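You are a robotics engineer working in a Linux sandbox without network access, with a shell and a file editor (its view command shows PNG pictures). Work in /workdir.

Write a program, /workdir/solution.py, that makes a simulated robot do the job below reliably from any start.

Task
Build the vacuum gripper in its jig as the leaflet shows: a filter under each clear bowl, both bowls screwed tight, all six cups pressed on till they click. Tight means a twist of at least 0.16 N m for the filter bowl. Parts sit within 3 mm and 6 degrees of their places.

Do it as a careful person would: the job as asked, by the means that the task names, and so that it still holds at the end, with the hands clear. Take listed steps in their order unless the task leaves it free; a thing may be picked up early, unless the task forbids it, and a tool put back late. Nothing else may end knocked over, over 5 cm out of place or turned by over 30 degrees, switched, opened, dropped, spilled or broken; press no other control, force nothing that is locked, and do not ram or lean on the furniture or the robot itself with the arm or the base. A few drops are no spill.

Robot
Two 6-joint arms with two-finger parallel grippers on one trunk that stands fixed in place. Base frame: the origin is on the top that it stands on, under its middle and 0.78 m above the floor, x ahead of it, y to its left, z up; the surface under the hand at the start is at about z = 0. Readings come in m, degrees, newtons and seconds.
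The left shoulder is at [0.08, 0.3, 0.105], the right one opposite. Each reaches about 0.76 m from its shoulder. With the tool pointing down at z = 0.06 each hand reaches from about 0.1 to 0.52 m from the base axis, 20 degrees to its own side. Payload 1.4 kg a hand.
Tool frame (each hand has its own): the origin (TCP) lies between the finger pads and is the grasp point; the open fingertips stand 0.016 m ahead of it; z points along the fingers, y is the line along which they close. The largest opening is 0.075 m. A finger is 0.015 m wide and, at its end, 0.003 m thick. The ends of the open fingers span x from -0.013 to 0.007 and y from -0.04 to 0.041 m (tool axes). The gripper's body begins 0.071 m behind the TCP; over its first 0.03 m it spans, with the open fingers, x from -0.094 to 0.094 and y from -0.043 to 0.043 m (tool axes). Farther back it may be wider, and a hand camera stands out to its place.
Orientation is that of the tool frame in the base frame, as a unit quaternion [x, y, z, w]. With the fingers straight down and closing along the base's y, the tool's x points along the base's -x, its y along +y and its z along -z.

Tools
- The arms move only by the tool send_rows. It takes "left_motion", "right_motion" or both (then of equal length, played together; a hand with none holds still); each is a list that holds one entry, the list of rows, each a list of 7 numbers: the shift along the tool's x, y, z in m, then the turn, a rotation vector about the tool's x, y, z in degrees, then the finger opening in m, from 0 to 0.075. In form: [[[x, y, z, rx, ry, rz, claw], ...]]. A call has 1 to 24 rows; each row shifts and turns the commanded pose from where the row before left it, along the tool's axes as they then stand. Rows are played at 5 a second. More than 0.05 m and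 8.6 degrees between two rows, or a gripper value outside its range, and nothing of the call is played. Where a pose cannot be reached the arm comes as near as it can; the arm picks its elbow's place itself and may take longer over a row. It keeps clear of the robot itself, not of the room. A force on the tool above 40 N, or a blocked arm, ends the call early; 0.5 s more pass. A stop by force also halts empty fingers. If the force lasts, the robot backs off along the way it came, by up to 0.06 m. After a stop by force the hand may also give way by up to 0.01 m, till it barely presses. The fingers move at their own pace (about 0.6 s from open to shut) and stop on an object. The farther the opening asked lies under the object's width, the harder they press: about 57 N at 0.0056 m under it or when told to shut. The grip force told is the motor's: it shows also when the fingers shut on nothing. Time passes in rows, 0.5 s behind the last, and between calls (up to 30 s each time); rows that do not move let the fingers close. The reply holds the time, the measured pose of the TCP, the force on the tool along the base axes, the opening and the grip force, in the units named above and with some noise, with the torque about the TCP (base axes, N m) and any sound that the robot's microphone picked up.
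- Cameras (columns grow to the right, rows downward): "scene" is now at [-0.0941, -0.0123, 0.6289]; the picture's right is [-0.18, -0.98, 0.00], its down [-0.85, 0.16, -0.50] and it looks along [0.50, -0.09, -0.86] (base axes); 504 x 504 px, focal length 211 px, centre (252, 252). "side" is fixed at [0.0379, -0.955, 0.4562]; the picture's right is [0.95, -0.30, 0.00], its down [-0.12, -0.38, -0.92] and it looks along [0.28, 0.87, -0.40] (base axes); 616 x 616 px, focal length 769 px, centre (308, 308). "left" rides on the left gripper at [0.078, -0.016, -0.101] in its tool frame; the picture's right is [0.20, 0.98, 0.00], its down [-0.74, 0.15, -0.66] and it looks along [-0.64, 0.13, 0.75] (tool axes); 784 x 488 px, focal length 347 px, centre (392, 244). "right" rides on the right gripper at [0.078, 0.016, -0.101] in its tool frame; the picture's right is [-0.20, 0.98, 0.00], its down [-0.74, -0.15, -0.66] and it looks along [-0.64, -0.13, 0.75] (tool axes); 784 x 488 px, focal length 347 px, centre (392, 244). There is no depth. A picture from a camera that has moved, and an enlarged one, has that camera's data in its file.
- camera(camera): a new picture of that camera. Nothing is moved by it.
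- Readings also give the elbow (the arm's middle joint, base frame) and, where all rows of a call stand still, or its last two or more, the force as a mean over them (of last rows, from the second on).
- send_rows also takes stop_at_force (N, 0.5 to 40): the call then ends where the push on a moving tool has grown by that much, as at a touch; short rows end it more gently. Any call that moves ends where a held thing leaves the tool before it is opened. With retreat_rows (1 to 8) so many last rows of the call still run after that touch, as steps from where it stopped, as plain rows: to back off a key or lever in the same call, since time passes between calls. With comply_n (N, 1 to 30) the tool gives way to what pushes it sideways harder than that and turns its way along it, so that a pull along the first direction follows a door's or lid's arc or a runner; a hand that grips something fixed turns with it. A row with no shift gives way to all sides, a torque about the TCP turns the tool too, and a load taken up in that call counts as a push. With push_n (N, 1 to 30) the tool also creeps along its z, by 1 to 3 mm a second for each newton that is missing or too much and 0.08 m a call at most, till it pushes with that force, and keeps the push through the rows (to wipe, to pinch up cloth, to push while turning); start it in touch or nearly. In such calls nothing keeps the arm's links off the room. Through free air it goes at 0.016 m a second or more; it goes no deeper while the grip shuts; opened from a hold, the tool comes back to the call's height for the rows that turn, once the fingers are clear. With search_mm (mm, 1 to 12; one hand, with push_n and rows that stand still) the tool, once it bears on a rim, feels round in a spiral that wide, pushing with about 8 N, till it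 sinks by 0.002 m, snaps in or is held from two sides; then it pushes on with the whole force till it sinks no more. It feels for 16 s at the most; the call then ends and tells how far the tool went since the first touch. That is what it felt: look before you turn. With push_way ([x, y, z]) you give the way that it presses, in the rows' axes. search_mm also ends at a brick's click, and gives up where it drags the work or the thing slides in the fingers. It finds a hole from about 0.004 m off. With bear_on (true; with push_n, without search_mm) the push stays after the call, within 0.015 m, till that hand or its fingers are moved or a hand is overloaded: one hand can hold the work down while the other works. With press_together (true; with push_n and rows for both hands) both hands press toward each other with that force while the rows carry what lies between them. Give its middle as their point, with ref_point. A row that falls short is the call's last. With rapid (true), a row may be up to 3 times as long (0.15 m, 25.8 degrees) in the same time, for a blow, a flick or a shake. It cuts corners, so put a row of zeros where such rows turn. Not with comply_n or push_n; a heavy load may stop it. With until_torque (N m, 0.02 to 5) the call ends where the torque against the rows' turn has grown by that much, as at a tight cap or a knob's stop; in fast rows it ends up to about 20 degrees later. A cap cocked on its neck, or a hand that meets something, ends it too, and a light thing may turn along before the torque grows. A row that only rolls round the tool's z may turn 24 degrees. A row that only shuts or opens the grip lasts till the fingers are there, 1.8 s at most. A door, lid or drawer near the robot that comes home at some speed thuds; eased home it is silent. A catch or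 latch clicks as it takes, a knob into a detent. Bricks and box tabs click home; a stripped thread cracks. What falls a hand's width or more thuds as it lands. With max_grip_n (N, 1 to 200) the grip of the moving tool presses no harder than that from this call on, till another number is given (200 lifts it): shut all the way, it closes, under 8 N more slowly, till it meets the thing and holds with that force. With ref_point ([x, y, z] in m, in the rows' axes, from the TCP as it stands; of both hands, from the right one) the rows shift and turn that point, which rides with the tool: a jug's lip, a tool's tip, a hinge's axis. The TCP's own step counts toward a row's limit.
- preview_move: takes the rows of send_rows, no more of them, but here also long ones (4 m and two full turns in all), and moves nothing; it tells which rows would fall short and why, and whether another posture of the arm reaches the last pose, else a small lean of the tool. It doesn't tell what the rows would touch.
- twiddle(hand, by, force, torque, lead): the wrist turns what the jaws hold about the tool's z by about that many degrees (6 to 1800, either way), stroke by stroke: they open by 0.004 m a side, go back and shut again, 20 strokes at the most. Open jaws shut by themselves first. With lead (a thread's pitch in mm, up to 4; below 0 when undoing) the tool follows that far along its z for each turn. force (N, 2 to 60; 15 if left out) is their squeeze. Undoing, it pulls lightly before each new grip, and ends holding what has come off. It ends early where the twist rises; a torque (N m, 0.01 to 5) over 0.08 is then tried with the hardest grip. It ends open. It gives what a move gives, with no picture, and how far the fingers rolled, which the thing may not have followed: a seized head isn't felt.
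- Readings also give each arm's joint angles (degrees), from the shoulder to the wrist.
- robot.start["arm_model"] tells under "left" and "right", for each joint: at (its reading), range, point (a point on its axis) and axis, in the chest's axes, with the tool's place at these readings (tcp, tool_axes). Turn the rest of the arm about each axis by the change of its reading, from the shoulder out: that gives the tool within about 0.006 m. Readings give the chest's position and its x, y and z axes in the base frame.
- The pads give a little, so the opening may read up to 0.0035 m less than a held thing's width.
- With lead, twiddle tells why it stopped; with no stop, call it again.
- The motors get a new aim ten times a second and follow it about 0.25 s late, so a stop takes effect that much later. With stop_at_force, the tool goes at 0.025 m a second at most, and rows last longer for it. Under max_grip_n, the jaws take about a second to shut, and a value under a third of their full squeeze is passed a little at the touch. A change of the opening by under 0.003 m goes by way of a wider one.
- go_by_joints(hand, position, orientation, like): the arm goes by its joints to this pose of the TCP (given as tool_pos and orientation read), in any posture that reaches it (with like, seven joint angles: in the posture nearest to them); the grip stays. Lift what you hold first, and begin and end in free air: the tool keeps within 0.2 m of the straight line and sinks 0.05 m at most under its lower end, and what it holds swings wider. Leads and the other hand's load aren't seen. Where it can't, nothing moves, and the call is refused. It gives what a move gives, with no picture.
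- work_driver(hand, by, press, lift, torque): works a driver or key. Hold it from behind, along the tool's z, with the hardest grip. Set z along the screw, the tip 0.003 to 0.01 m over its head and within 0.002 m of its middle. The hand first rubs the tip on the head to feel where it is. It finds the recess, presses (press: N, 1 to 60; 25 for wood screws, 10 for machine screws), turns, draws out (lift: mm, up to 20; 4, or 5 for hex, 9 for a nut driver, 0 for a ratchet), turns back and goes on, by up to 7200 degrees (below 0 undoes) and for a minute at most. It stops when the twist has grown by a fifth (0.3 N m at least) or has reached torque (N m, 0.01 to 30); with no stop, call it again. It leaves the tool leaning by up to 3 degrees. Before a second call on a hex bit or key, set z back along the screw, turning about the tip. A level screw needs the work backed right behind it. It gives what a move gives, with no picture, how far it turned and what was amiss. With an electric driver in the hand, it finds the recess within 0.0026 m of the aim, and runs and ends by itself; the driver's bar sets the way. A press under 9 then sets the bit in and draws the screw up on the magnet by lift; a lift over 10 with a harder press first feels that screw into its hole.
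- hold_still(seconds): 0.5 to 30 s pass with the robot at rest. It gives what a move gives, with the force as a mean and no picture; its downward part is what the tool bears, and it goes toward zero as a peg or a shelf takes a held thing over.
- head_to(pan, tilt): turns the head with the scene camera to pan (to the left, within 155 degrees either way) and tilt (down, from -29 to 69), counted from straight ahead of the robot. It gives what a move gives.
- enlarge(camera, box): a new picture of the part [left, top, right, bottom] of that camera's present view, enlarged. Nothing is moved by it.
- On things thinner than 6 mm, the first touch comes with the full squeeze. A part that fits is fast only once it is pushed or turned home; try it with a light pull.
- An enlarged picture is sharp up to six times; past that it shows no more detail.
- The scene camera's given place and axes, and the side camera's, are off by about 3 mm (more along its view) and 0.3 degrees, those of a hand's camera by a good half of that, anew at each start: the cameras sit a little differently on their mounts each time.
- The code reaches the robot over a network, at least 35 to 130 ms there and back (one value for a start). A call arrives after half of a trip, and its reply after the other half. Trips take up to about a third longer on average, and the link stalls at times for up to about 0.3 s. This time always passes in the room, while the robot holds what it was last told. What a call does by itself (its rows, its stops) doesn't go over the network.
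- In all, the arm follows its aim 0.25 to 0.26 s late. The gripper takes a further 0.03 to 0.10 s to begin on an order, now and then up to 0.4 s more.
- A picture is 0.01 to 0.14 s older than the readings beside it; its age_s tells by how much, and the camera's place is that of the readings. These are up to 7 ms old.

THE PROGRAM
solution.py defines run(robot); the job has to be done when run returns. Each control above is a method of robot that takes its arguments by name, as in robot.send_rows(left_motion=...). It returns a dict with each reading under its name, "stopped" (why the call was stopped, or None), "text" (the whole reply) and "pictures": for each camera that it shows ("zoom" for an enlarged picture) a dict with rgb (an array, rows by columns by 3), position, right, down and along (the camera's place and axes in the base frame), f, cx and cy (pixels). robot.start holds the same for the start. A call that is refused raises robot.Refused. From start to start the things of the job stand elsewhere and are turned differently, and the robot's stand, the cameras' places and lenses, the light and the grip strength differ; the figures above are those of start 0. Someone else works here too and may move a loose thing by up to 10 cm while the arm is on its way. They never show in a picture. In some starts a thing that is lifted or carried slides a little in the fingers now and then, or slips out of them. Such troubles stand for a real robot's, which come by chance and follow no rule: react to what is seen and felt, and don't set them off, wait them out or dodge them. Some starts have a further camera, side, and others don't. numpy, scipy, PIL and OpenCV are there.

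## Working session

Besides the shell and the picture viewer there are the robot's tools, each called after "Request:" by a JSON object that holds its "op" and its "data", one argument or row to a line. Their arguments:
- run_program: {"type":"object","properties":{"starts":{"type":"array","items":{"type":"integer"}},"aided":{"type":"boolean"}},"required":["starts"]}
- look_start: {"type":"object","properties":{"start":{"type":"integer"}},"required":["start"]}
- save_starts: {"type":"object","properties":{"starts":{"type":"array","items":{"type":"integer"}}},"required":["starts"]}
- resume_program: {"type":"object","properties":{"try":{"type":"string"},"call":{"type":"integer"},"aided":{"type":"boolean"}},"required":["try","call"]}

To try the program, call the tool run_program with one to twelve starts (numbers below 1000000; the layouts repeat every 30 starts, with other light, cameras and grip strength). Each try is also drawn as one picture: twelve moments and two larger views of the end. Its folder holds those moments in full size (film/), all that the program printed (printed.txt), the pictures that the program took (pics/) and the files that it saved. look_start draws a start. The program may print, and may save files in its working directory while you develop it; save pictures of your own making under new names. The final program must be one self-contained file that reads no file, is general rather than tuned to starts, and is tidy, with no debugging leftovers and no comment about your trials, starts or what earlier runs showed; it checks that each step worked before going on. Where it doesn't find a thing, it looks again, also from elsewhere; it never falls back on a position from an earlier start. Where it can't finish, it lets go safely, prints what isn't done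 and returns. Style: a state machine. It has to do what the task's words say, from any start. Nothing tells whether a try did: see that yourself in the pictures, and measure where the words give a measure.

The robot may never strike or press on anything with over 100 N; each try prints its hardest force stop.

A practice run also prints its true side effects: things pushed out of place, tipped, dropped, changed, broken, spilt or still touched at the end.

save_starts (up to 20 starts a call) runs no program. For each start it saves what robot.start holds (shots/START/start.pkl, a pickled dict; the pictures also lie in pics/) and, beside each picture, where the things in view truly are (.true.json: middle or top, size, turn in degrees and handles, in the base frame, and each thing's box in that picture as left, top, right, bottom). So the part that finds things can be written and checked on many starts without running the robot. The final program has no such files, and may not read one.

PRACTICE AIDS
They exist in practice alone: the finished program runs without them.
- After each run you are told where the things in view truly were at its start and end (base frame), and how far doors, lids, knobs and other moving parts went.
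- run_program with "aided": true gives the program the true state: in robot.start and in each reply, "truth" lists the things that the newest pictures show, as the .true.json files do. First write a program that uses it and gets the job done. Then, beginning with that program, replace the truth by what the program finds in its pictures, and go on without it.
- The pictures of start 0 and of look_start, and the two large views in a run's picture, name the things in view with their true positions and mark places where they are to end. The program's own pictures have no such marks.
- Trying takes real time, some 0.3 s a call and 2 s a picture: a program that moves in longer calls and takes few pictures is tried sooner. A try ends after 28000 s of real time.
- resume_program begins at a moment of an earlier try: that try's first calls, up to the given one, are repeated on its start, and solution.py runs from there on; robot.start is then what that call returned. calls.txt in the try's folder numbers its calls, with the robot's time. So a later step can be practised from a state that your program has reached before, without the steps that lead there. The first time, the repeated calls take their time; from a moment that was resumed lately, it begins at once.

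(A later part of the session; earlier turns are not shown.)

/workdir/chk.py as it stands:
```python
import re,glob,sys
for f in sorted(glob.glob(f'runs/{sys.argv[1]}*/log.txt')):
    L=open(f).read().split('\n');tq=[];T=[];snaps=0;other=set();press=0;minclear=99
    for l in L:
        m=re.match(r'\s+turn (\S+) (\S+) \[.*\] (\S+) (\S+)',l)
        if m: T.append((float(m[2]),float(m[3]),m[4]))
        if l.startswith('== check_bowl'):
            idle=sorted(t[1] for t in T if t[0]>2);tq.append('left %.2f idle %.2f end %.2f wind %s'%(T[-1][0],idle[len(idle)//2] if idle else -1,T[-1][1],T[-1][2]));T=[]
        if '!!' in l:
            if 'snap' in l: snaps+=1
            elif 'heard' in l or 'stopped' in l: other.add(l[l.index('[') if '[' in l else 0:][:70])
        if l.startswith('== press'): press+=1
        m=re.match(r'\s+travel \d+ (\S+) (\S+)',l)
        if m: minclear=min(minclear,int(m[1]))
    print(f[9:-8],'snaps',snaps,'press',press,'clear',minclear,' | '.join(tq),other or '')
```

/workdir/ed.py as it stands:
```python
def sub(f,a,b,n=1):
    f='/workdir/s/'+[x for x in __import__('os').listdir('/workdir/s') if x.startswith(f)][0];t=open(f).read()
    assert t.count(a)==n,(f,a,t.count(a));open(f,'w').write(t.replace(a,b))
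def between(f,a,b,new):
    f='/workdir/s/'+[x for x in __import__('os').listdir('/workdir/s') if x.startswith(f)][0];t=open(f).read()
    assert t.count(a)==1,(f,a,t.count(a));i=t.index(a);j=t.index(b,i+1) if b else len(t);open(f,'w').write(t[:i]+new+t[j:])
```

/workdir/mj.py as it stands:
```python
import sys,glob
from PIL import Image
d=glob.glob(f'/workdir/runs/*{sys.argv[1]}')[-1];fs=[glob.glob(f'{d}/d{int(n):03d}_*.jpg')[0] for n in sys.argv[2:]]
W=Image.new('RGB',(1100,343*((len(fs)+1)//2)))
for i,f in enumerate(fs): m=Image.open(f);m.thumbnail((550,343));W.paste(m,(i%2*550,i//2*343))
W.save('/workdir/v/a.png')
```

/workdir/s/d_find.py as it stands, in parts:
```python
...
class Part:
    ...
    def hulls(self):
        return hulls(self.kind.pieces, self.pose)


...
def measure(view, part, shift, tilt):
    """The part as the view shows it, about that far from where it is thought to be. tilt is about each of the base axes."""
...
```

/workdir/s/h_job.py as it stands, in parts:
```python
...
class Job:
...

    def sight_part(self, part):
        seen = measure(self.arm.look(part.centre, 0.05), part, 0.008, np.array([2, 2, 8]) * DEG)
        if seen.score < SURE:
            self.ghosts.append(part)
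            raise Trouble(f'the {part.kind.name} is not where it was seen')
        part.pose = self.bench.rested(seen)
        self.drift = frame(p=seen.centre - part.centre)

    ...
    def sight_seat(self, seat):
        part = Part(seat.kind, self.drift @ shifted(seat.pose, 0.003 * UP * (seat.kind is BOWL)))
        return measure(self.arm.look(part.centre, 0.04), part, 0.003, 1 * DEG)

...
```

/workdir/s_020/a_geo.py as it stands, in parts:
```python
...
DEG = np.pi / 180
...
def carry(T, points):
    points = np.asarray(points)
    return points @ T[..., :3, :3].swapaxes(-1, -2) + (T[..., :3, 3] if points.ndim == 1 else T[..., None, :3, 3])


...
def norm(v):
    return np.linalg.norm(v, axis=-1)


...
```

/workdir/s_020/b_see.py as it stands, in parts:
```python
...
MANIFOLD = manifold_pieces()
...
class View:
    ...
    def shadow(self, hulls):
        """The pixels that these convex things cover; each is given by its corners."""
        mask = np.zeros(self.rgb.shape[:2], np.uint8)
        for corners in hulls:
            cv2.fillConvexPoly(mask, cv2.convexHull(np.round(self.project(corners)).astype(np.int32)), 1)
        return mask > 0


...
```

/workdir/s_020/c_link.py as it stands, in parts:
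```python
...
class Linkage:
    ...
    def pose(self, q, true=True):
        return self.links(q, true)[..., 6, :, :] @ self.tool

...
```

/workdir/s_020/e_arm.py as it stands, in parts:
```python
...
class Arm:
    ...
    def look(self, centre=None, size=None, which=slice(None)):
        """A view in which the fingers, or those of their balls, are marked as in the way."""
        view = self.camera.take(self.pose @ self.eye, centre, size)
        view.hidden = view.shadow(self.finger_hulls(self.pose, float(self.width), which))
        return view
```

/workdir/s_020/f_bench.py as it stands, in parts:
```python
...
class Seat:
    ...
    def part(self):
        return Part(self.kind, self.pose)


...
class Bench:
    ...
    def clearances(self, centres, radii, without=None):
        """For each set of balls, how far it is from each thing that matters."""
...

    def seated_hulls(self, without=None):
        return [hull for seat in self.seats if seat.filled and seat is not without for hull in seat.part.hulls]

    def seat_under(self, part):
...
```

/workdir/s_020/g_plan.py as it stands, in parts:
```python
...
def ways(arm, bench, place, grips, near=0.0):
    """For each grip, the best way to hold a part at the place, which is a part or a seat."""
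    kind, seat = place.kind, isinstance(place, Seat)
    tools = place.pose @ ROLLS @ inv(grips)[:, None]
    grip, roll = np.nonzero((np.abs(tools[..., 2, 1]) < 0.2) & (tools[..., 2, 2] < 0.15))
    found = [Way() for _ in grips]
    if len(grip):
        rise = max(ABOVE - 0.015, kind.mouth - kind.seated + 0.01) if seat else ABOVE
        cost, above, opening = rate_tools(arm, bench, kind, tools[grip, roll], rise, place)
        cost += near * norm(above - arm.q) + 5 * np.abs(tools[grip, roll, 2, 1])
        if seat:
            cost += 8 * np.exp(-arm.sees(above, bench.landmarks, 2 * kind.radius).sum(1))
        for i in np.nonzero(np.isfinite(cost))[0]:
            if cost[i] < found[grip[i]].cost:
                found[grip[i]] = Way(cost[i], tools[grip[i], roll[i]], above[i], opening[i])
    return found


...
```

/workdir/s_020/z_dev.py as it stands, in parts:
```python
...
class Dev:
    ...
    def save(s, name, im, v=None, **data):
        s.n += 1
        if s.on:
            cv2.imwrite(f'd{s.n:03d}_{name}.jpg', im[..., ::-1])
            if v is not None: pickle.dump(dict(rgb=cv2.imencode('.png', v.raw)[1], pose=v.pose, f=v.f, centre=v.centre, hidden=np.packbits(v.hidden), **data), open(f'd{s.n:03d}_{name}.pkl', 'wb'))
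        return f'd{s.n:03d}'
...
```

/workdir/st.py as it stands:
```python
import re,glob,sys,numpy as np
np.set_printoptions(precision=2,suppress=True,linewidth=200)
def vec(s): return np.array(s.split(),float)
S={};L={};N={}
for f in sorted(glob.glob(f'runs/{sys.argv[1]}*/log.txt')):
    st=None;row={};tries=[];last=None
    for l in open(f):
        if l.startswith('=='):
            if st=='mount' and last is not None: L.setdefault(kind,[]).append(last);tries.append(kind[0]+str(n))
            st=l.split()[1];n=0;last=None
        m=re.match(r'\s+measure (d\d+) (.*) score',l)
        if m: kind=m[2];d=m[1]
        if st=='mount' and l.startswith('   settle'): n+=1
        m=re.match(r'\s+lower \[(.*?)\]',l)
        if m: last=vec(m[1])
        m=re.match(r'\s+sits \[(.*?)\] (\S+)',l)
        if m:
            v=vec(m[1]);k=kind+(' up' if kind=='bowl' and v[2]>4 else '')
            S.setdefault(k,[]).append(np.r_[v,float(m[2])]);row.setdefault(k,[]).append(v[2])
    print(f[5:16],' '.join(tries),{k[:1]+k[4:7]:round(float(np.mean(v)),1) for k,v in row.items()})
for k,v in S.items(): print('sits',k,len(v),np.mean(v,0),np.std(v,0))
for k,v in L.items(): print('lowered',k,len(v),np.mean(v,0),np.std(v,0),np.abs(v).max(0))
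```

Request:
{"op": "run_program", "data": {
  "starts": [83,84,85,86,87,88,89,90,92,96,128,130]
}}

```text
start 83: the program ran to its end; ended at 757 s after 507 calls; force stops 0; side effects: none; picture: runs/021_start83/film.png
truly, at the start (base frame, m): filter middle [0.426, -0.078, 0.023], turned -55.0 degrees; filter middle [0.282, -0.511, 0.023], turned 98.0 degrees; filter bowl middle [0.214, -0.172, 0.031], turned -155.0 degrees; filter bowl middle [0.392, -0.485, 0.031], turned -32.0 degrees; large bellows cup middle [0.375, 0.175, 0.026], turned -90.0 degrees; small bellows cup middle [0.246, 0.117, 0.026], turned -90.0 degrees; large bellows cup middle [0.375, 0.095, 0.026], turned -90.0 degrees; large bellows cup middle [0.295, 0.175, 0.026], turned -90.0 degrees; small bellows cup middle [0.341, -0.369, 0.026], turned 116.0 degrees; large bellows cup middle [0.36, -0.422, 0.026], turned -75.0 degrees; gripper leaflet middle [0.55, 0.035, 0.133], turned -90.0 degrees; gripper manifold middle [0.324, -0.17, 0.046], turned -90.0 degrees; gripper kit board middle [0.315, -0.17, 0.016], turned -90.0 degrees; letter a middle [0.64, -0.514, 0.072], turned -11.0 degrees; letter r middle [0.641, -0.454, 0.072], turned -101.0 degrees; letter m middle [0.561, -0.238, 0.03], turned -98.0 degrees
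truly, at the end (base frame, m): filter middle [0.314, -0.115, 0.063], turned -71.0 degrees; filter middle [0.314, -0.223, 0.063], turned 171.0 degrees; filter bowl middle [0.314, -0.224, 0.061], turned -133.0 degrees; filter bowl middle [0.314, -0.116, 0.061], turned 28.0 degrees; large bellows cup middle [0.35, -0.062, 0.09], turned -165.0 degrees; small bellows cup middle [0.278, -0.17, 0.09], turned -105.0 degrees; large bellows cup middle [0.278, -0.062, 0.09], turned -104.0 degrees; large bellows cup middle [0.35, -0.278, 0.09], turned -120.0 degrees; small bellows cup middle [0.35, -0.17, 0.09], turned -169.0 degrees; large bellows cup middle [0.278, -0.278, 0.09], turned -45.0 degrees
The gripper is built.

start 84: the program ran to its end; ended at 1134 s after 672 calls; force stops 0; side effects: none; picture: runs/021_start84/film.png
truly, at the start (base frame, m): filter middle [0.374, 0.088, 0.023], turned 38.0 degrees; filter middle [0.379, -0.234, 0.023], turned 109.0 degrees; filter bowl middle [0.214, 0.039, 0.031], turned 93.0 degrees; filter bowl middle [0.431, -0.258, 0.031], turned -135.0 degrees; large bellows cup middle [0.375, 0.275, 0.026], turned -90.0 degrees; small bellows cup middle [0.295, 0.195, 0.026], turned -90.0 degrees; large bellows cup middle [0.375, 0.195, 0.026], turned -90.0 degrees; large bellows cup middle [0.295, 0.275, 0.026], turned -90.0 degrees; small bellows cup middle [0.311, -0.408, 0.026], turned -41.0 degrees; large bellows cup middle [0.319, -0.259, 0.026], turned -95.0 degrees; gripper leaflet middle [0.55, 0.135, 0.133], turned -90.0 degrees; letter m middle [0.561, -0.138, 0.03], turned -98.0 degrees; letter r middle [0.641, -0.354, 0.072], turned -101.0 degrees; gripper manifold middle [0.324, -0.07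, 0.046], turned -90.0 degrees; gripper kit board middle [0.315, -0.07, 0.016], turned -90.0 degrees; letter a middle [0.64, -0.414, 0.072], turned -11.0 degrees
truly, at the end (base frame, m): filter middle [0.315, -0.016, 0.063], turned 52.0 degrees; filter middle [0.315, -0.125, 0.063], turned 169.0 degrees; filter bowl middle [0.315, -0.017, 0.061], turned 100.0 degrees; filter bowl middle [0.315, -0.125, 0.061], turned -91.0 degrees; large bellows cup middle [0.279, 0.037, 0.09], turned -120.0 degrees; small bellows cup middle [0.279, -0.071, 0.09], turned -150.0 degrees; large bellows cup middle [0.351, 0.037, 0.09], turned -135.0 degrees; large bellows cup middle [0.351, -0.179, 0.09], turned -75.0 degrees; small bellows cup middle [0.351, -0.071, 0.09], turned 19.0 degrees; large bellows cup middle [0.279, -0.179, 0.09], turned -65.0 degrees
fetch: the filter is not where it was seen
fetch: the filter is not where it was seen
fetch: the filter is not where it was seen
The gripper is built.

start 85: the program ran to its end; ended at 762 s after 519 calls; force stops 0; side effects: none; picture: runs/021_start85/film.png
truly, at the start (base frame, m): filter middle [0.409, -0.033, 0.023], turned -180.0 degrees; filter middle [0.489, -0.5, 0.014], turned 81.0 degrees; filter bowl middle [0.227, -0.084, 0.031], turned -85.0 degrees; filter bowl middle [0.53, -0.333, 0.022], turned -122.0 degrees; large bellows cup middle [0.375, 0.175, 0.026], turned -90.0 degrees; small bellows cup middle [0.258, 0.122, 0.026], turned -73.0 degrees; large bellows cup middle [0.375, 0.095, 0.026], turned -90.0 degrees; large bellows cup middle [0.248, 0.174, 0.026], turned 28.0 degrees; small bellows cup middle [0.289, -0.496, 0.026], turned -173.0 degrees; large bellows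 cup middle [0.4, -0.537, 0.026], turned 48.0 degrees; gripper leaflet middle [0.55, 0.035, 0.133], turned -90.0 degrees; gripper manifold middle [0.324, -0.17, 0.046], turned -90.0 degrees; gripper kit board middle [0.315, -0.17, 0.016], turned -90.0 degrees; letter a middle [0.64, -0.514, 0.072], turned -11.0 degrees; letter r middle [0.641, -0.454, 0.072], turned -101.0 degrees; letter m middle [0.561, -0.238, 0.03], turned -98.0 degrees
truly, at the end (base frame, m): filter middle [0.314, -0.223, 0.063], turned 164.0 degrees; filter middle [0.314, -0.115, 0.063], turned 141.0 degrees; filter bowl middle [0.314, -0.115, 0.061], turned -54.0 degrees; filter bowl middle [0.314, -0.223, 0.061], turned -105.0 degrees; large bellows cup middle [0.35, -0.061, 0.09], turned -120.0 degrees; small bellows cup middle [0.35, -0.169, 0.09], turned -132.0 degrees; large bellows cup middle [0.278, -0.061, 0.09], turned -118.0 degrees; large bellows cup middle [0.35, -0.277, 0.09], turned -17.0 degrees; small bellows cup middle [0.278, -0.169, 0.09], turned -127.0 degrees; large bellows cup middle [0.278, -0.277, 0.09], turned 93.0 degrees
The gripper is built.

start 86: the program ran to its end; ended at 766 s after 507 calls; force stops 0; side effects: none; picture: runs/021_start86/film.png
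truly, at the start (base frame, m): filter middle [0.232, -0.009, 0.023], turned -167.0 degrees; filter middle [0.377, -0.495, 0.023], turned 139.0 degrees; filter bowl middle [0.163, -0.102, 0.031], turned 72.0 degrees; filter bowl middle [0.254, -0.524, 0.031], turned 155.0 degrees; large bellows cup middle [0.325, 0.175, 0.026], turned -90.0 degrees; small bellows cup middle [0.255, 0.124, 0.026], turned -112.0 degrees; large bellows cup middle [0.325, 0.095, 0.026], turned -90.0 degrees; large bellows cup middle [0.245, 0.175, 0.026], turned -90.0 degrees; small bellows cup middle [0.287, -0.334, 0.026], turned -109.0 degrees; large bellows cup middle [0.214, -0.354, 0.026], turned -71.0 degrees; letter m middle [0.511, -0.238, 0.03], turned -98.0 degrees; gripper manifold middle [0.274, -0.17, 0.046], turned -90.0 degrees; gripper kit board middle [0.265, -0.17, 0.016], turned -90.0 degrees; letter r middle [0.591, -0.454, 0.072], turned -101.0 degrees; gripper leaflet middle [0.5, 0.035, 0.133], turned -90.0 degrees; letter a middle [0.59, -0.514, 0.072], turned -11.0 degrees
truly, at the end (base frame, m): filter middle [0.264, -0.224, 0.063], turned 134.0 degrees; filter middle [0.264, -0.115, 0.063], turned -176.0 degrees; filter bowl middle [0.264, -0.224, 0.061], turned 43.0 degrees; filter bowl middle [0.264, -0.116, 0.061], turned -130.0 degrees; large bellows cup middle [0.3, -0.062, 0.09], turned -104.0 degrees; small bellows cup middle [0.228, -0.17, 0.09], turned -171.0 degrees; large bellows cup middle [0.228, -0.062, 0.09], turned -104.0 degrees; large bellows cup middle [0.301, -0.278, 0.09], turned -150.0 degrees; small bellows cup middle [0.3, -0.17, 0.09], turned -5.0 degrees; large bellows cup middle [0.229, -0.278, 0.09], turned -72.0 degrees
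fetch: the large cup is not where it was seen
The gripper is built.

start 87: the program ran to its end; ended at 918 s after 577 calls; force stops 0; side effects: none; picture: runs/021_start87/film.png
truly, at the start (base frame, m): filter middle [0.342, 0.167, 0.023], turned 134.0 degrees; filter middle [0.469, -0.142, 0.014], turned -41.0 degrees; filter bowl middle [0.212, -0.11, 0.031], turned -31.0 degrees; filter bowl middle [0.384, -0.395, 0.031], turned -85.0 degrees; large bellows cup middle [0.375, 0.325, 0.026], turned -90.0 degrees; small bellows cup middle [0.312, 0.235, 0.026], turned 47.0 degrees; large bellows cup middle [0.375, 0.245, 0.026], turned -90.0 degrees; large bellows cup middle [0.247, 0.338, 0.026], turned 144.0 degrees; small bellows cup middle [0.467, -0.321, 0.011], turned 99.0 degrees; large bellows cup middle [0.268, -0.277, 0.026], turned 122.0 degrees; gripper leaflet middle [0.55, 0.185, 0.133], turned -90.0 degrees; letter r middle [0.641, -0.304, 0.072], turned -101.0 degrees; letter a middle [0.64, -0.364, 0.072], turned -11.0 degrees; letter m middle [0.561, -0.088, 0.03], turned -98.0 degrees; letter box middle [0.666, -0.383, 0.047], turned -102.0 degrees; capital letter s middle [0.692, -0.318, 0.072], turned -105.0 degrees
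truly, at the end (base frame, m): filter middle [0.315, 0.034, 0.063], turned 116.0 degrees; filter middle [0.315, -0.074, 0.063], turned -41.0 degrees; filter bowl middle [0.315, 0.034, 0.061], turned -1.0 degrees; filter bowl middle [0.315, -0.074, 0.061], turned -26.0 degrees; large bellows cup middle [0.28, 0.088, 0.09], turned -119.0 degrees; small bellows cup middle [0.279, -0.02, 0.09], turned -26.0 degrees; large bellows cup middle [0.352, 0.088, 0.09], turned -134.0 degrees; large bellows cup middle [0.279, -0.128, 0.09], turned 40.0 degrees; small bellows cup middle [0.351, -0.02, 0.09], turned 96.0 degrees; large bellows cup middle [0.351, -0.128, 0.09], turned -177.0 degrees
The gripper is built.

start 88: the program ran to its end; ended at 842 s after 545 calls; force stops 0; side effects: none; picture: runs/021_start88/film.png
truly, at the start (base frame, m): filter middle [0.266, 0.095, 0.023], turned -59.0 degrees; filter middle [0.311, -0.242, 0.023], turned -128.0 degrees; filter bowl middle [0.239, 0.275, 0.031], turned 147.0 degrees; filter bowl middle [0.42, -0.338, 0.031], turned -121.0 degrees; large bellows cup middle [0.375, 0.275, 0.026], turned -90.0 degrees; small bellows cup middle [0.243, 0.222, 0.026], turned 176.0 degrees; large bellows cup middle [0.375, 0.195, 0.026], turned -90.0 degrees; large bellows cup middle [0.295, 0.275, 0.026], turned -90.0 degrees; small bellows cup middle [0.317, -0.372, 0.026], turned -33.0 degrees; large bellows cup middle [0.398, -0.447, 0.026], turned -173.0 degrees; gripper leaflet middle [0.55, 0.135, 0.133], turned -90.0 degrees; letter m middle [0.561, -0.138, 0.03], turned -98.0 degrees; letter r middle [0.641, -0.354, 0.072], turned -101.0 degrees; gripper manifold middle [0.324, -0.07, 0.046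], turned -90.0 degrees; gripper kit board middle [0.315, -0.07, 0.016], turned -90.0 degrees; letter a middle [0.64, -0.414, 0.072], turned -11.0 degrees
truly, at the end (base frame, m): filter middle [0.315, -0.124, 0.063], turned -120.0 degrees; filter middle [0.314, -0.016, 0.063], turned -97.0 degrees; filter bowl middle [0.314, -0.016, 0.061], turned 88.0 degrees; filter bowl middle [0.314, -0.124, 0.061], turned -75.0 degrees; large bellows cup middle [0.35, 0.038, 0.09], turned -134.0 degrees; small bellows cup middle [0.35, -0.07, 0.09], turned 147.0 degrees; large bellows cup middle [0.278, 0.038, 0.09], turned -135.0 degrees; large bellows cup middle [0.35, -0.178, 0.09], turned -60.0 degrees; small bellows cup middle [0.278, -0.07, 0.09], turned 27.0 degrees; large bellows cup middle [0.278, -0.178, 0.09], turned -132.0 degrees
fetch: the large cup is not where it was seen
The gripper is built.

start 89: the program ran to its end; ended at 911 s after 585 calls; force stops 0; side effects: none; picture: runs/021_start89/film.png
truly, at the start (base frame, m): filter middle [0.427, 0.028, 0.023], turned -21.0 degrees; filter middle [0.386, -0.398, 0.023], turned 47.0 degrees; filter bowl middle [0.221, 0.114, 0.031], turned 101.0 degrees; filter bowl middle [0.283, -0.348, 0.031], turned 155.0 degrees; large bellows cup middle [0.375, 0.325, 0.026], turned -90.0 degrees; small bellows cup middle [0.246, 0.24, 0.026], turned -42.0 degrees; large bellows cup middle [0.375, 0.245, 0.026], turned -90.0 degrees; large bellows cup middle [0.32, 0.259, 0.026], turned -126.0 degrees; small bellows cup middle [0.353, -0.25, 0.026], turned 23.0 degrees; large bellows cup middle [0.426, -0.325, 0.026], turned -90.0 degrees; gripper leaflet middle [0.55, 0.185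, 0.133], turned -90.0 degrees; letter r middle [0.641, -0.304, 0.072], turned -101.0 degrees; letter a middle [0.64, -0.364, 0.072], turned -11.0 degrees; letter m middle [0.561, -0.088, 0.03], turned -98.0 degrees; letter box middle [0.666, -0.383, 0.047], turned -102.0 degrees; capital letter s middle [0.692, -0.318, 0.072], turned -105.0 degrees
truly, at the end (base frame, m): filter middle [0.315, 0.034, 0.063], turned -8.0 degrees; filter middle [0.314, -0.074, 0.063], turned 104.0 degrees; filter bowl middle [0.315, 0.034, 0.061], turned 116.0 degrees; filter bowl middle [0.315, -0.074, 0.061], turned -147.0 degrees; large bellows cup middle [0.279, 0.088, 0.09], turned -121.0 degrees; small bellows cup middle [0.279, -0.02, 0.09], turned -79.0 degrees; large bellows cup middle [0.351, 0.088, 0.09], turned -135.0 degrees; large bellows cup middle [0.35, -0.128, 0.09], turned 160.0 degrees; small bellows cup middle [0.351, -0.02, 0.09], turned 39.0 degrees; large bellows cup middle [0.278, -0.128, 0.09], turned -60.0 degrees
fetch: the small cup is not where it was seen
The gripper is built.

start 90: the program ran to its end; ended at 772 s after 510 calls; force stops 0; side effects: none; picture: runs/021_start90/film.png
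truly, at the start (base frame, m): filter middle [0.395, 0.058, 0.023], turned -29.0 degrees; filter middle [0.39, -0.496, 0.023], turned 119.0 degrees; filter bowl middle [0.289, 0.048, 0.031], turned 50.0 degrees; filter bowl middle [0.379, -0.441, 0.031], turned 47.0 degrees; large bellows cup middle [0.375, 0.225, 0.026], turned -90.0 degrees; small bellows cup middle [0.24, 0.152, 0.026], turned 124.0 degrees; large bellows cup middle [0.375, 0.145, 0.026], turned -90.0 degrees; large bellows cup middle [0.296, 0.145, 0.026], turned 81.0 degrees; small bellows cup middle [0.258, -0.286, 0.026], turned -168.0 degrees; large bellows cup middle [0.435, -0.362, 0.026], turned 119.0 degrees; gripper manifold middle [0.324, -0.12, 0.046], turned -90.0 degrees; letter m middle [0.561, -0.188, 0.03], turned -98.0 degrees; gripper kit board middle [0.315, -0.12, 0.016], turned -90.0 degrees; gripper leaflet middle [0.55, 0.085, 0.133], turned -90.0 degrees; letter r middle [0.641, -0.404, 0.072], turned -101.0 degrees; letter a middle [0.64, -0.464, 0.072], turned -11.0 degrees
truly, at the end (base frame, m): filter middle [0.315, -0.066, 0.063], turned -58.0 degrees; filter middle [0.315, -0.174, 0.063], turned -166.0 degrees; filter bowl middle [0.315, -0.065, 0.061], turned -9.0 degrees; filter bowl middle [0.315, -0.173, 0.061], turned 105.0 degrees; large bellows cup middle [0.351, -0.011, 0.09], turned -120.0 degrees; small bellows cup middle [0.279, -0.119, 0.09], turned 81.0 degrees; large bellows cup middle [0.351, -0.227, 0.09], turned -90.0 degrees; large bellows cup middle [0.279, -0.011, 0.09], turned 52.0 degrees; small bellows cup middle [0.351, -0.119, 0.09], turned -78.0 degrees; large bellows cup middle [0.279, -0.227, 0.09], turned 149.0 degrees
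The gripper is built.

start 92: the program ran to its end; ended at 770 s after 516 calls; force stops 0; side effects: none; picture: runs/021_start92/film.png
truly, at the start (base frame, m): filter middle [0.373, 0.028, 0.023], turned -137.0 degrees; filter middle [0.193, -0.382, 0.023], turned -56.0 degrees; filter bowl middle [0.177, -0.034, 0.031], turned -95.0 degrees; filter bowl middle [0.363, -0.383, 0.031], turned -109.0 degrees; large bellows cup middle [0.325, 0.275, 0.026], turned -90.0 degrees; small bellows cup middle [0.256, 0.226, 0.026], turned 93.0 degrees; large bellows cup middle [0.325, 0.195, 0.026], turned -90.0 degrees; large bellows cup middle [0.206, 0.222, 0.026], turned 75.0 degrees; small bellows cup middle [0.268, -0.305, 0.026], turned 103.0 degrees; large bellows cup middle [0.349, -0.44, 0.026], turned -118.0 degrees; gripper leaflet middle [0.5, 0.135, 0.133], turned -90.0 degrees; letter r middle [0.591, -0.354, 0.072], turned -101.0 degrees; letter m middle [0.511, -0.138, 0.03], turned -98.0 degrees; letter a middle [0.59, -0.414, 0.072], turned -11.0 degrees; capital letter s middle [0.642, -0.368, 0.072], turned -105.0 degrees; letter box middle [0.616, -0.433, 0.047], turned -102.0 degrees
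truly, at the end (base frame, m): filter middle [0.265, -0.016, 0.063], turned -138.0 degrees; filter middle [0.265, -0.124, 0.063], turned 49.0 degrees; filter bowl middle [0.265, -0.016, 0.061], turned -64.0 degrees; filter bowl middle [0.264, -0.124, 0.061], turned -49.0 degrees; large bellows cup middle [0.301, 0.038, 0.09], turned -135.0 degrees; small bellows cup middle [0.301, -0.07, 0.09], turned 20.0 degrees; large bellows cup middle [0.229, 0.038, 0.09], turned -120.0 degrees; large bellows cup middle [0.3, -0.178, 0.09], turned 45.0 degrees; small bellows cup middle [0.229, -0.07, 0.09], turned 134.0 degrees; large bellows cup middle [0.228, -0.178, 0.09], turned -58.0 degrees
The gripper is built.

start 96: the program ran to its end; ended at 760 s after 495 calls; force stops 0; side effects: none; picture: runs/021_start96/film.png
truly, at the start (base frame, m): filter middle [0.27, 0.039, 0.023], turned 171.0 degrees; filter middle [0.361, -0.435, 0.023], turned -61.0 degrees; filter bowl middle [0.367, 0.089, 0.031], turned -124.0 degrees; filter bowl middle [0.294, -0.473, 0.031], turned -124.0 degrees; large bellows cup middle [0.325, 0.225, 0.026], turned -90.0 degrees; small bellows cup middle [0.254, 0.167, 0.026], turned 90.0 degrees; large bellows cup middle [0.325, 0.145, 0.026], turned -90.0 degrees; large bellows cup middle [0.197, 0.157, 0.026], turned 124.0 degrees; small bellows cup middle [0.201, -0.378, 0.026], turned -16.0 degrees; large bellows cup middle [0.394, -0.224, 0.026], turned 137.0 degrees; gripper leaflet middle [0.501, 0.085, 0.133], turned -90.0 degrees; letter a middle [0.59, -0.464, 0.072], turned -11.0 degrees; letter r middle [0.591, -0.404, 0.072], turned -101.0 degrees; letter w middle [0.609, -0.534, 0.072], turned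 -101.0 degrees; gripper manifold middle [0.274, -0.12, 0.046], turned -90.0 degrees; letter box middle [0.616, -0.483, 0.047], turned -102.0 degrees
truly, at the end (base frame, m): filter middle [0.265, -0.066, 0.063], turned 111.0 degrees; filter middle [0.264, -0.174, 0.063], turned 29.0 degrees; filter bowl middle [0.264, -0.066, 0.061], turned -132.0 degrees; filter bowl middle [0.264, -0.174, 0.061], turned -50.0 degrees; large bellows cup middle [0.3, -0.012, 0.09], turned -120.0 degrees; small bellows cup middle [0.3, -0.12, 0.09], turned 76.0 degrees; large bellows cup middle [0.228, -0.012, 0.09], turned -104.0 degrees; large bellows cup middle [0.3, -0.228, 0.09], turned 95.0 degrees; small bellows cup middle [0.228, -0.12, 0.09], turned 74.0 degrees; large bellows cup middle [0.228, -0.228, 0.09], turned 168.0 degrees
The gripper is built.

start 128: the program ran to its end; ended at 732 s after 494 calls; force stops 0; side effects: none; picture: runs/021_start128/film.png
truly, at the start (base frame, m): filter middle [0.248, -0.062, 0.023], turned 37.0 degrees; filter middle [0.357, -0.566, 0.023], turned -146.0 degrees; filter bowl middle [0.173, -0.004, 0.031], turned -70.0 degrees; filter bowl middle [0.196, -0.547, 0.031], turned -108.0 degrees; large bellows cup middle [0.325, 0.125, 0.026], turned -90.0 degrees; small bellows cup middle [0.231, 0.056, 0.026], turned -36.0 degrees; large bellows cup middle [0.325, 0.045, 0.026], turned -90.0 degrees; large bellows cup middle [0.245, 0.125, 0.026], turned -90.0 degrees; small bellows cup middle [0.304, -0.554, 0.026], turned -85.0 degrees; large bellows cup middle [0.422, -0.369, 0.017], turned 98.0 degrees; letter m middle [0.511, -0.288, 0.03], turned -98.0 degrees; gripper manifold middle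 [0.274, -0.22, 0.046], turned -90.0 degrees; gripper kit board middle [0.265, -0.22, 0.016], turned -90.0 degrees; letter r middle [0.591, -0.504, 0.072], turned -101.0 degrees; gripper leaflet middle [0.5, -0.015, 0.133], turned -90.0 degrees; capital letter s middle [0.642, -0.518, 0.072], turned -105.0 degrees
truly, at the end (base frame, m): filter middle [0.264, -0.274, 0.063], turned -52.0 degrees; filter middle [0.264, -0.166, 0.063], turned -56.0 degrees; filter bowl middle [0.265, -0.274, 0.061], turned -131.0 degrees; filter bowl middle [0.265, -0.166, 0.061], turned -13.0 degrees; large bellows cup middle [0.228, -0.328, 0.09], turned -104.0 degrees; small bellows cup middle [0.229, -0.22, 0.09], turned -81.0 degrees; large bellows cup middle [0.3, -0.328, 0.09], turned -105.0 degrees; large bellows cup middle [0.301, -0.112, 0.09], turned 180.0 degrees; small bellows cup middle [0.301, -0.22, 0.09], turned -40.0 degrees; large bellows cup middle [0.229, -0.112, 0.09], turned 130.0 degrees
The gripper is built.

start 130: the program ran to its end; ended at 729 s after 490 calls; force stops 0; side effects: none; picture: runs/021_start130/film.png
truly, at the start (base frame, m): filter middle [0.315, 0.02, 0.023], turned -90.0 degrees; filter middle [0.323, -0.357, 0.023], turned 0.0 degrees; filter bowl middle [0.171, -0.21, 0.031], turned 157.0 degrees; filter bowl middle [0.394, -0.359, 0.031], turned 12.0 degrees; large bellows cup middle [0.325, 0.175, 0.026], turned -90.0 degrees; small bellows cup middle [0.221, 0.113, 0.026], turned 175.0 degrees; large bellows cup middle [0.325, 0.095, 0.026], turned -90.0 degrees; large bellows cup middle [0.27, 0.153, 0.026], turned 89.0 degrees; small bellows cup middle [0.392, -0.257, 0.026], turned 164.0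 degrees; large bellows cup middle [0.393, -0.423, 0.026], turned 51.0 degrees; letter m middle [0.511, -0.238, 0.03], turned -98.0 degrees; gripper manifold middle [0.274, -0.17, 0.046], turned -90.0 degrees; gripper kit board middle [0.265, -0.17, 0.016], turned -90.0 degrees; letter r middle [0.591, -0.454, 0.072], turned -101.0 degrees; gripper leaflet middle [0.501, 0.035, 0.133], turned -90.0 degrees; letter a middle [0.59, -0.514, 0.072], turned -11.0 degrees
truly, at the end (base frame, m): filter middle [0.264, -0.223, 0.063], turned -121.0 degrees; filter middle [0.264, -0.115, 0.063], turned 44.0 degrees; filter bowl middle [0.264, -0.223, 0.061], turned 172.0 degrees; filter bowl middle [0.264, -0.115, 0.061], turned 43.0 degrees; large bellows cup middle [0.301, -0.061, 0.09], turned -164.0 degrees; small bellows cup middle [0.3, -0.169, 0.09], turned 145.0 degrees; large bellows cup middle [0.229, -0.061, 0.09], turned -120.0 degrees; large bellows cup middle [0.3, -0.277, 0.09], turned 58.0 degrees; small bellows cup middle [0.228, -0.169, 0.09], turned -152.0 degrees; large bellows cup middle [0.228, -0.277, 0.09], turned 96.0 degrees
The gripper is built.
```

```bash
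cd /workdir; rm -r s_020; cp -r s s_021; python chk.py 021 | cut -c1-150; python st.py 021 | cut -c1-45 | head -12; grep "scan d\|part filter\|chosen\|PRINT\|measure\|== survey" runs/021_start84/log.txt | cut -c1-110 | awk '/scan d/{printf "%s ", substr($0,8); next}{print}' | head -30
```

```text
start128 snaps 6 press 0 clear 3 left -0.01 idle 0.05 end 0.39 wind 1.41 | left -0.09 idle 0.06 end 0.58 wind 4.03 
start130 snaps 6 press 0 clear 3 left -0.06 idle 0.05 end 0.69 wind 3.68 | left 0.01 idle 0.07 end 0.68 wind 3.59 
start83 snaps 6 press 0 clear 3 left -0.04 idle 0.04 end 0.57 wind 3.5 | left -0.00 idle 0.01 end 0.33 wind 2.39 
start84 snaps 6 press 0 clear 3 left -0.03 idle 0.07 end 0.51 wind 3.16 | left -0.04 idle 0.02 end 0.34 wind -2.16 
start85 snaps 6 press 0 clear 3 left -0.02 idle 0.04 end 0.38 wind 2.13 | left -0.06 idle 0.06 end 0.44 wind 3.35 
start86 snaps 6 press 0 clear 3 left -0.07 idle 0.06 end 0.42 wind 2.63 | left -0.03 idle 0.03 end 0.35 wind 2.03 
start87 snaps 6 press 0 clear 3 left 0.01 idle 0.06 end 0.46 wind 2.32 | left -0.03 idle 0.06 end 0.49 wind -2.47 
start88 snaps 6 press 1 clear 3 left -0.03 idle 0.07 end 0.68 wind 3.51 | left -0.03 idle 0.07 end 0.56 wind 2.81 
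start89 snaps 6 press 1 clear 3 left -0.00 idle 0.06 end 0.47 wind 2.73 | left -0.06 idle 0.06 end 0.61 wind -3.38 
start90 snaps 6 press 0 clear 3 left -0.03 idle 0.05 end 0.71 wind 3.33 | left -0.07 idle 0.07 end 0.61 wind 3.55 
start92 snaps 6 press 0 clear 3 left -0.06 idle 0.06 end 0.60 wind 3.92 | left -0.04 idle 0.04 end 0.38 wind 2.25 
start96 snaps 6 press 0 clear 3 left -0.06 idle 0.05 end 0.67 wind 3.85 | left 0.02 idle 0.05 end 0.38 wind 1.45 
021_start12 f1 f1 b1 b1 s1 s1 l1 l1 l1 l1 {'f
021_start13 f1 f1 b1 b1 s1 s1 l1 l1 l1 l1 {'f
021_start83 f1 f1 b1 b1 s1 s1 l1 l1 l1 l1 {'f
021_start84 f1 f1 b1 b1 s1 s1 l1 l1 l1 l1 {'f
021_start85 f1 f1 b1 b1 s1 s1 l1 l1 l1 l1 {'f
021_start86 f1 f1 b1 b1 s1 s1 l1 l1 l1 l1 {'f
021_start87 f1 f1 b1 b1 s1 s1 l1 l1 l1 l1 {'f
021_start88 f1 f1 b1 b1 s1 s1 l1 l1 l1 l1 {'f
021_start89 f1 f1 b1 b1 s1 s1 l1 l1 l1 l1 {'f
021_start90 f1 f1 b1 b1 s1 s1 l1 l1 l1 l1 {'f
021_start92 f1 f1 b1 b1 s1 s1 l1 l2 l1 l1 {'f
021_start96 f1 f1 b1 b1 s1 s1 l1 l1 l1 l1 {'f
== survey left t=19.1 real=14 cpu=1
 d003 l0.78 l0.78 l0.75 s0.70 f0.66  d004 b0.72 f0.64 l0.60  d005 s0.78 l0.75 f0.68 b0.60  d006 s0.75    part filter 0.68 [ 376.44 -238.08   23.  ] [0. 0. 1.]
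   part filter 0.66 [371.72  84.87  23.  ] [0. 0. 1.]
   chosen filter right cost 7.93 grip 20 7.0 [371.72  84.87  23.  ] -> Seat [ 313.34 -127.9    48.65] [-0.  0.
   measure d015 filter score 0.4 hits 0.64 moved [ 16.76 -17.14  -0.88] axis 4.61
PRINT fetch: the filter is not where it was seen
== survey right t=110.2 real=76 cpu=10
 d016 l0.77 l0.77 l0.75 s0.71 f0.62  d017 b0.71 f0.62 l0.59  d018 s0.77 l0.75 f0.67 b0.63  d019 s0.75  d020 l0.54  d021 l0.76 l0.74 l0.72 s0.68 b0.68 f0.64  d022 l0.75 f0.72 b0.55 b0.54  d023 l0.78 s0.72 b0.52 f0.50  d024   d025 l0.76 l0.75  d026 l0.78 l0.77 f0.63 s0.49  d027 l0.72 f0.71 b0.63  d028 s0.80 l0.73 f0.68 b0.63  d029 s0.75    part filter 0.72 [ 376.6  -237.85   23.  ] [0. 0. 1.]
   part filter 0.54 [371.71  83.44  23.  ] [0. 0. 1.]
   chosen filter right cost 9.19 grip 20 7.0 [371.71  83.44  23.  ] -> Seat [ 313.34 -127.9    48.65] [-0.  0.
   measure d030 filter score 0.37 hits 0.63 moved [ 17.03 -10.23  17.95] axis 1.74
PRINT fetch: the filter is not where it was seen
== survey right t=159.6 real=124 cpu=30
 d031 l0.80 l0.78 l0.75 s0.68 f0.65  d032 b0.71 f0.64 l0.57  d033 s0.77 l0.76 f0.68 b0.63  d034 s0.74  d035 l0.51  d036 l0.76 l0.75 l0.74 s0.71 b0.69 f0.65  d037 l0.75 f0.71 b0.62 b0.53  d038 l0.77 s0.73 f0.50 b0.47  d039   d040 l0.75 l0.75  d041 l0.80 l0.77 f0.66 s0.49  d042 l0.74 f0.72 b0.60  d043 s0.79 l0.73 f0.66 b0.65  d044 s0.74    part filter 0.72 [ 376.47 -237.39   23.  ] [0. 0. 1.]
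   part filter 0.46 [371.17  84.44  23.  ] [0. 0. 1.]
   chosen filter right cost 9.44 grip 20 7.0 [371.17  84.44  23.  ] -> Seat [ 313.34 -127.9    48.65] [-0.  0.
   measure d045 filter score 0.37 hits 0.73 moved [3.61 1.03 3.87] axis 1.94
PRINT fetch: the filter is not where it was seen
== survey right t=209.4 real=173 cpu=50
 d046 l0.80 l0.78 l0.76 s0.72 f0.63  d047 b0.73 f0.66 l0.60  d048 l0.77 s0.74 f0.66 b0.64  d049 s0.78  d050 l0.52  d051 l0.76 l0.74 l0.73 b0.71 s0.70 f0.65  d052 l0.74 f0.72 b0.60 b0.56  d053 l0.77 s0.70 b0.50 f0.49  d054   d055 l0.78 l0.76  d056 l0.79 l0.76 f0.66  d057 l0.75 f0.70 b0.63  d058 s0.79 l0.75 f0.68 b0.62  d059 s0.76    part filter 0.72 [ 376.65 -237.72   23.  ] [0. 0. 1.]
   part filter 0.36 [371.82  84.68  23.  ] [0. 0. 1.]
   chosen filter left cost 9.37 grip 30 7.0 [371.82  84.68  23.  ] -> Seat [313.55 -19.9   48.64] [-0.  0.  1.
   measure d060 filter score 0.74 hits 0.87 moved [-1.71  0.02  1.1 ] axis 0.26
   measure d061 filter score 0.56 hits 0.8 moved [-2.21 -3.15 -0.41] axis 1.45
   measure d063 filter score 0.76 hits 0.92 moved [ 0.22 -0.48  0.18] axis 0.32
   chosen filter right cost 10.58 grip 20 7.0 [ 376.65 -237.72   23.  ] -> Seat [ 313.34 -127.9    48.65] [-0.
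   measure d064 filter score 0.76 hits 0.79 moved [ 0.03  5.   -0.31] axis 0.31
   measure d065 filter score 0.72 hits 0.89 moved [ 3.12  0.47 -0.42] axis 3.52
   measure d067 filter score 0.91 hits 0.96 moved [ 0.69 -0.65  0.09] axis 0.42
   chosen bowl right cost 7.14 grip 20 7.0 [ 428.37 -261.83   31.  ] -> Seat [ 313.34 -127.9    38.95] [-0.  0
```

```bash
cd /workdir && python mj.py 021_start84 15 45
```

```text
(no output)
```

View /workdir/v/a.png

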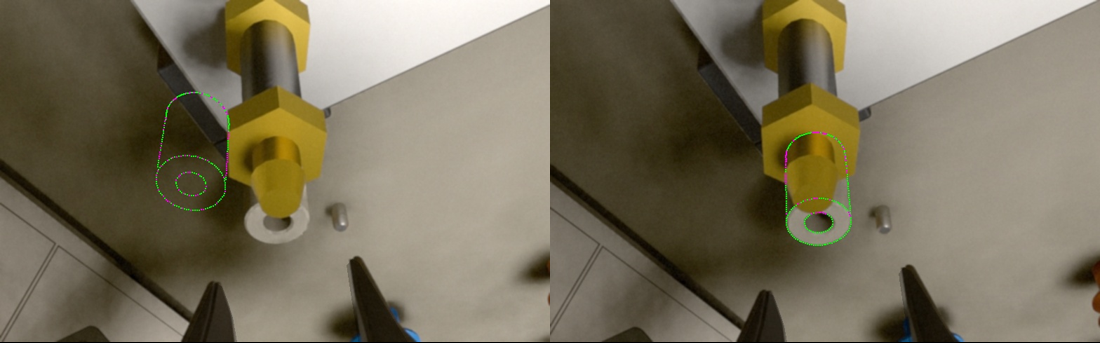

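```bash
cd /workdir && cat > e1.py <<'EOF'
from ed import *
sub('g',"""        if seat:
            cost += 8 * np.exp(""","""        cost += 3 * bench.hides(place, (arm.link.pose(above) @ arm.eye)[:, :3, 3])
        if seat:
            cost += 8 * np.exp(""")
sub('f','''    def seated_hulls(self, without=None):
        return [hull for seat in self.seats if seat.filled and seat is not without for hull in seat.part.hulls]
''','''    def hides(self, place, eyes):
        """Whether something stands between a part or a seat and each of these points."""
        centre = carry(place.pose, place.kind.middle)
        rays = centre + (eyes - centre)[:, None] * np.linspace(0.18, 0.8, 12)[:, None]
        return self.clearances(rays, np.full(12, 0.003), place).min(1) < 0

    def seated_hulls(self):
        return [hull for seat in self.seats if seat.filled for hull in seat.part.hulls]
''')
sub('h',"""    def sight_part(self, part):
        seen = measure(self.arm.look(part.centre, 0.05), part,""",'''    def close_view(self, part, size):
        """The working hand's view of a part, with the manifold's posts and parts that stand before it masked."""
        view, bench = self.arm.look(part.centre, size), self.bench
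        eye = view.pose[:2, 3]
        view.hidden |= view.shadow(carry(self.drift, hull) for hull in hulls(MANIFOLD, bench.pose) + bench.seated_hulls()
                                   if norm(hull.mean(0)[:2] - eye) < norm(part.centre[:2] - eye) - 0.015)
        return view

    def sight_part(self, part):
        seen = measure(self.close_view(part, 0.05), part,''')
sub('h',"measure(self.arm.look(part.centre, 0.04), part, 0.003, 1 * DEG)","measure(self.close_view(part, 0.04), part, 0.003, 1 * DEG)")
EOF
python e1.py; export OMP_NUM_THREADS=1 OPENBLAS_NUM_THREADS=1; python plan2.py 019_start11 021_start84 | cut -c1-130; python - <<'EOF'
from PIL import Image
Image.open('/workdir/runs/021_start84/d026_scan.jpg').resize((756,756),Image.LANCZOS).crop((0,0,756,560)).save('/workdir/v/a.png')
EOF
```

```text
L20 rests 28 5s fR10:7 fR20:7 bR10:6 bR10:6 sR10:6 sR20:6 lR20:6 lR20:6 lR30:7 lR20:7
L21 rests 21 9s fR10:7 fR100s:33_ fR60s:14 bR10:6 bR20:6 sR10:6 sR30:7 lR20:6 lR30:6 lL20:7 lR10:8
L22 rests 28 5s fR10:7 fR10:7 bR10:6 bR20:6 sR10:6 sR20:6 lR10:6 lR10:6 lR20:6 lR30:7
L23 rests 22 5s fR10:7 fR20:7 bR10:6 bR10:6 sR20:6 sR10:6 lR10:6 lR20:6 lR30:6 lR30:7
L25 rests 28 5s fR20:8 fR10:7 bR20:6 bR30:7 sR10:6 sR20:6 lR20:6 lR20:6 lR20:6 lL20:7
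L24 rests 14 5s fR10:8 fR20:8 bR20:6 bR10:7 sR10:6 sR30:7 lR10:6 lL20:7 lL20:6 lR40:8
```

View /workdir/v/a.png

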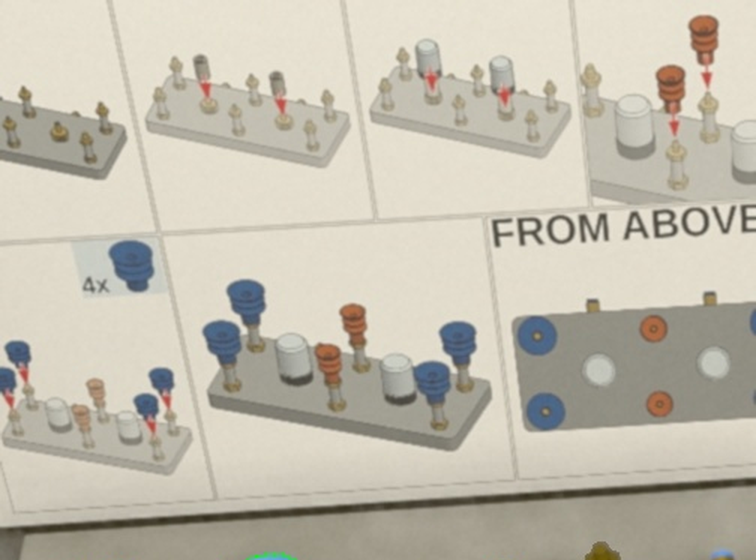

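```bash
cd /workdir && cp solution.py solution_021_dev.py && cat build.py && python build.py final && wc solution.py && grep -n "DEV" solution.py; python -m pyflakes solution.py 2>&1 | head; awk 'length>120' solution.py | wc -l
```

```text
import sys,glob,re
final=len(sys.argv)>1 and sys.argv[1]=='final'
src=''.join(open(f).read() for f in sorted(glob.glob('/workdir/s/[a-y]_*.py')))
if final: src=''.join(l for l in src.splitlines(True) if not l.strip().startswith('DEV.'))
else: src+=open('/workdir/s/z_dev.py').read()+''.join(open(f).read() for f in sys.argv[1:])
compile(src,'solution.py','exec');open('/workdir/solution.py','w').write(src);print(len(src.splitlines()),'lines')
1528 lines
 1528  9661 77993 solution.py
python3.13: No module named pyflakes
71
```

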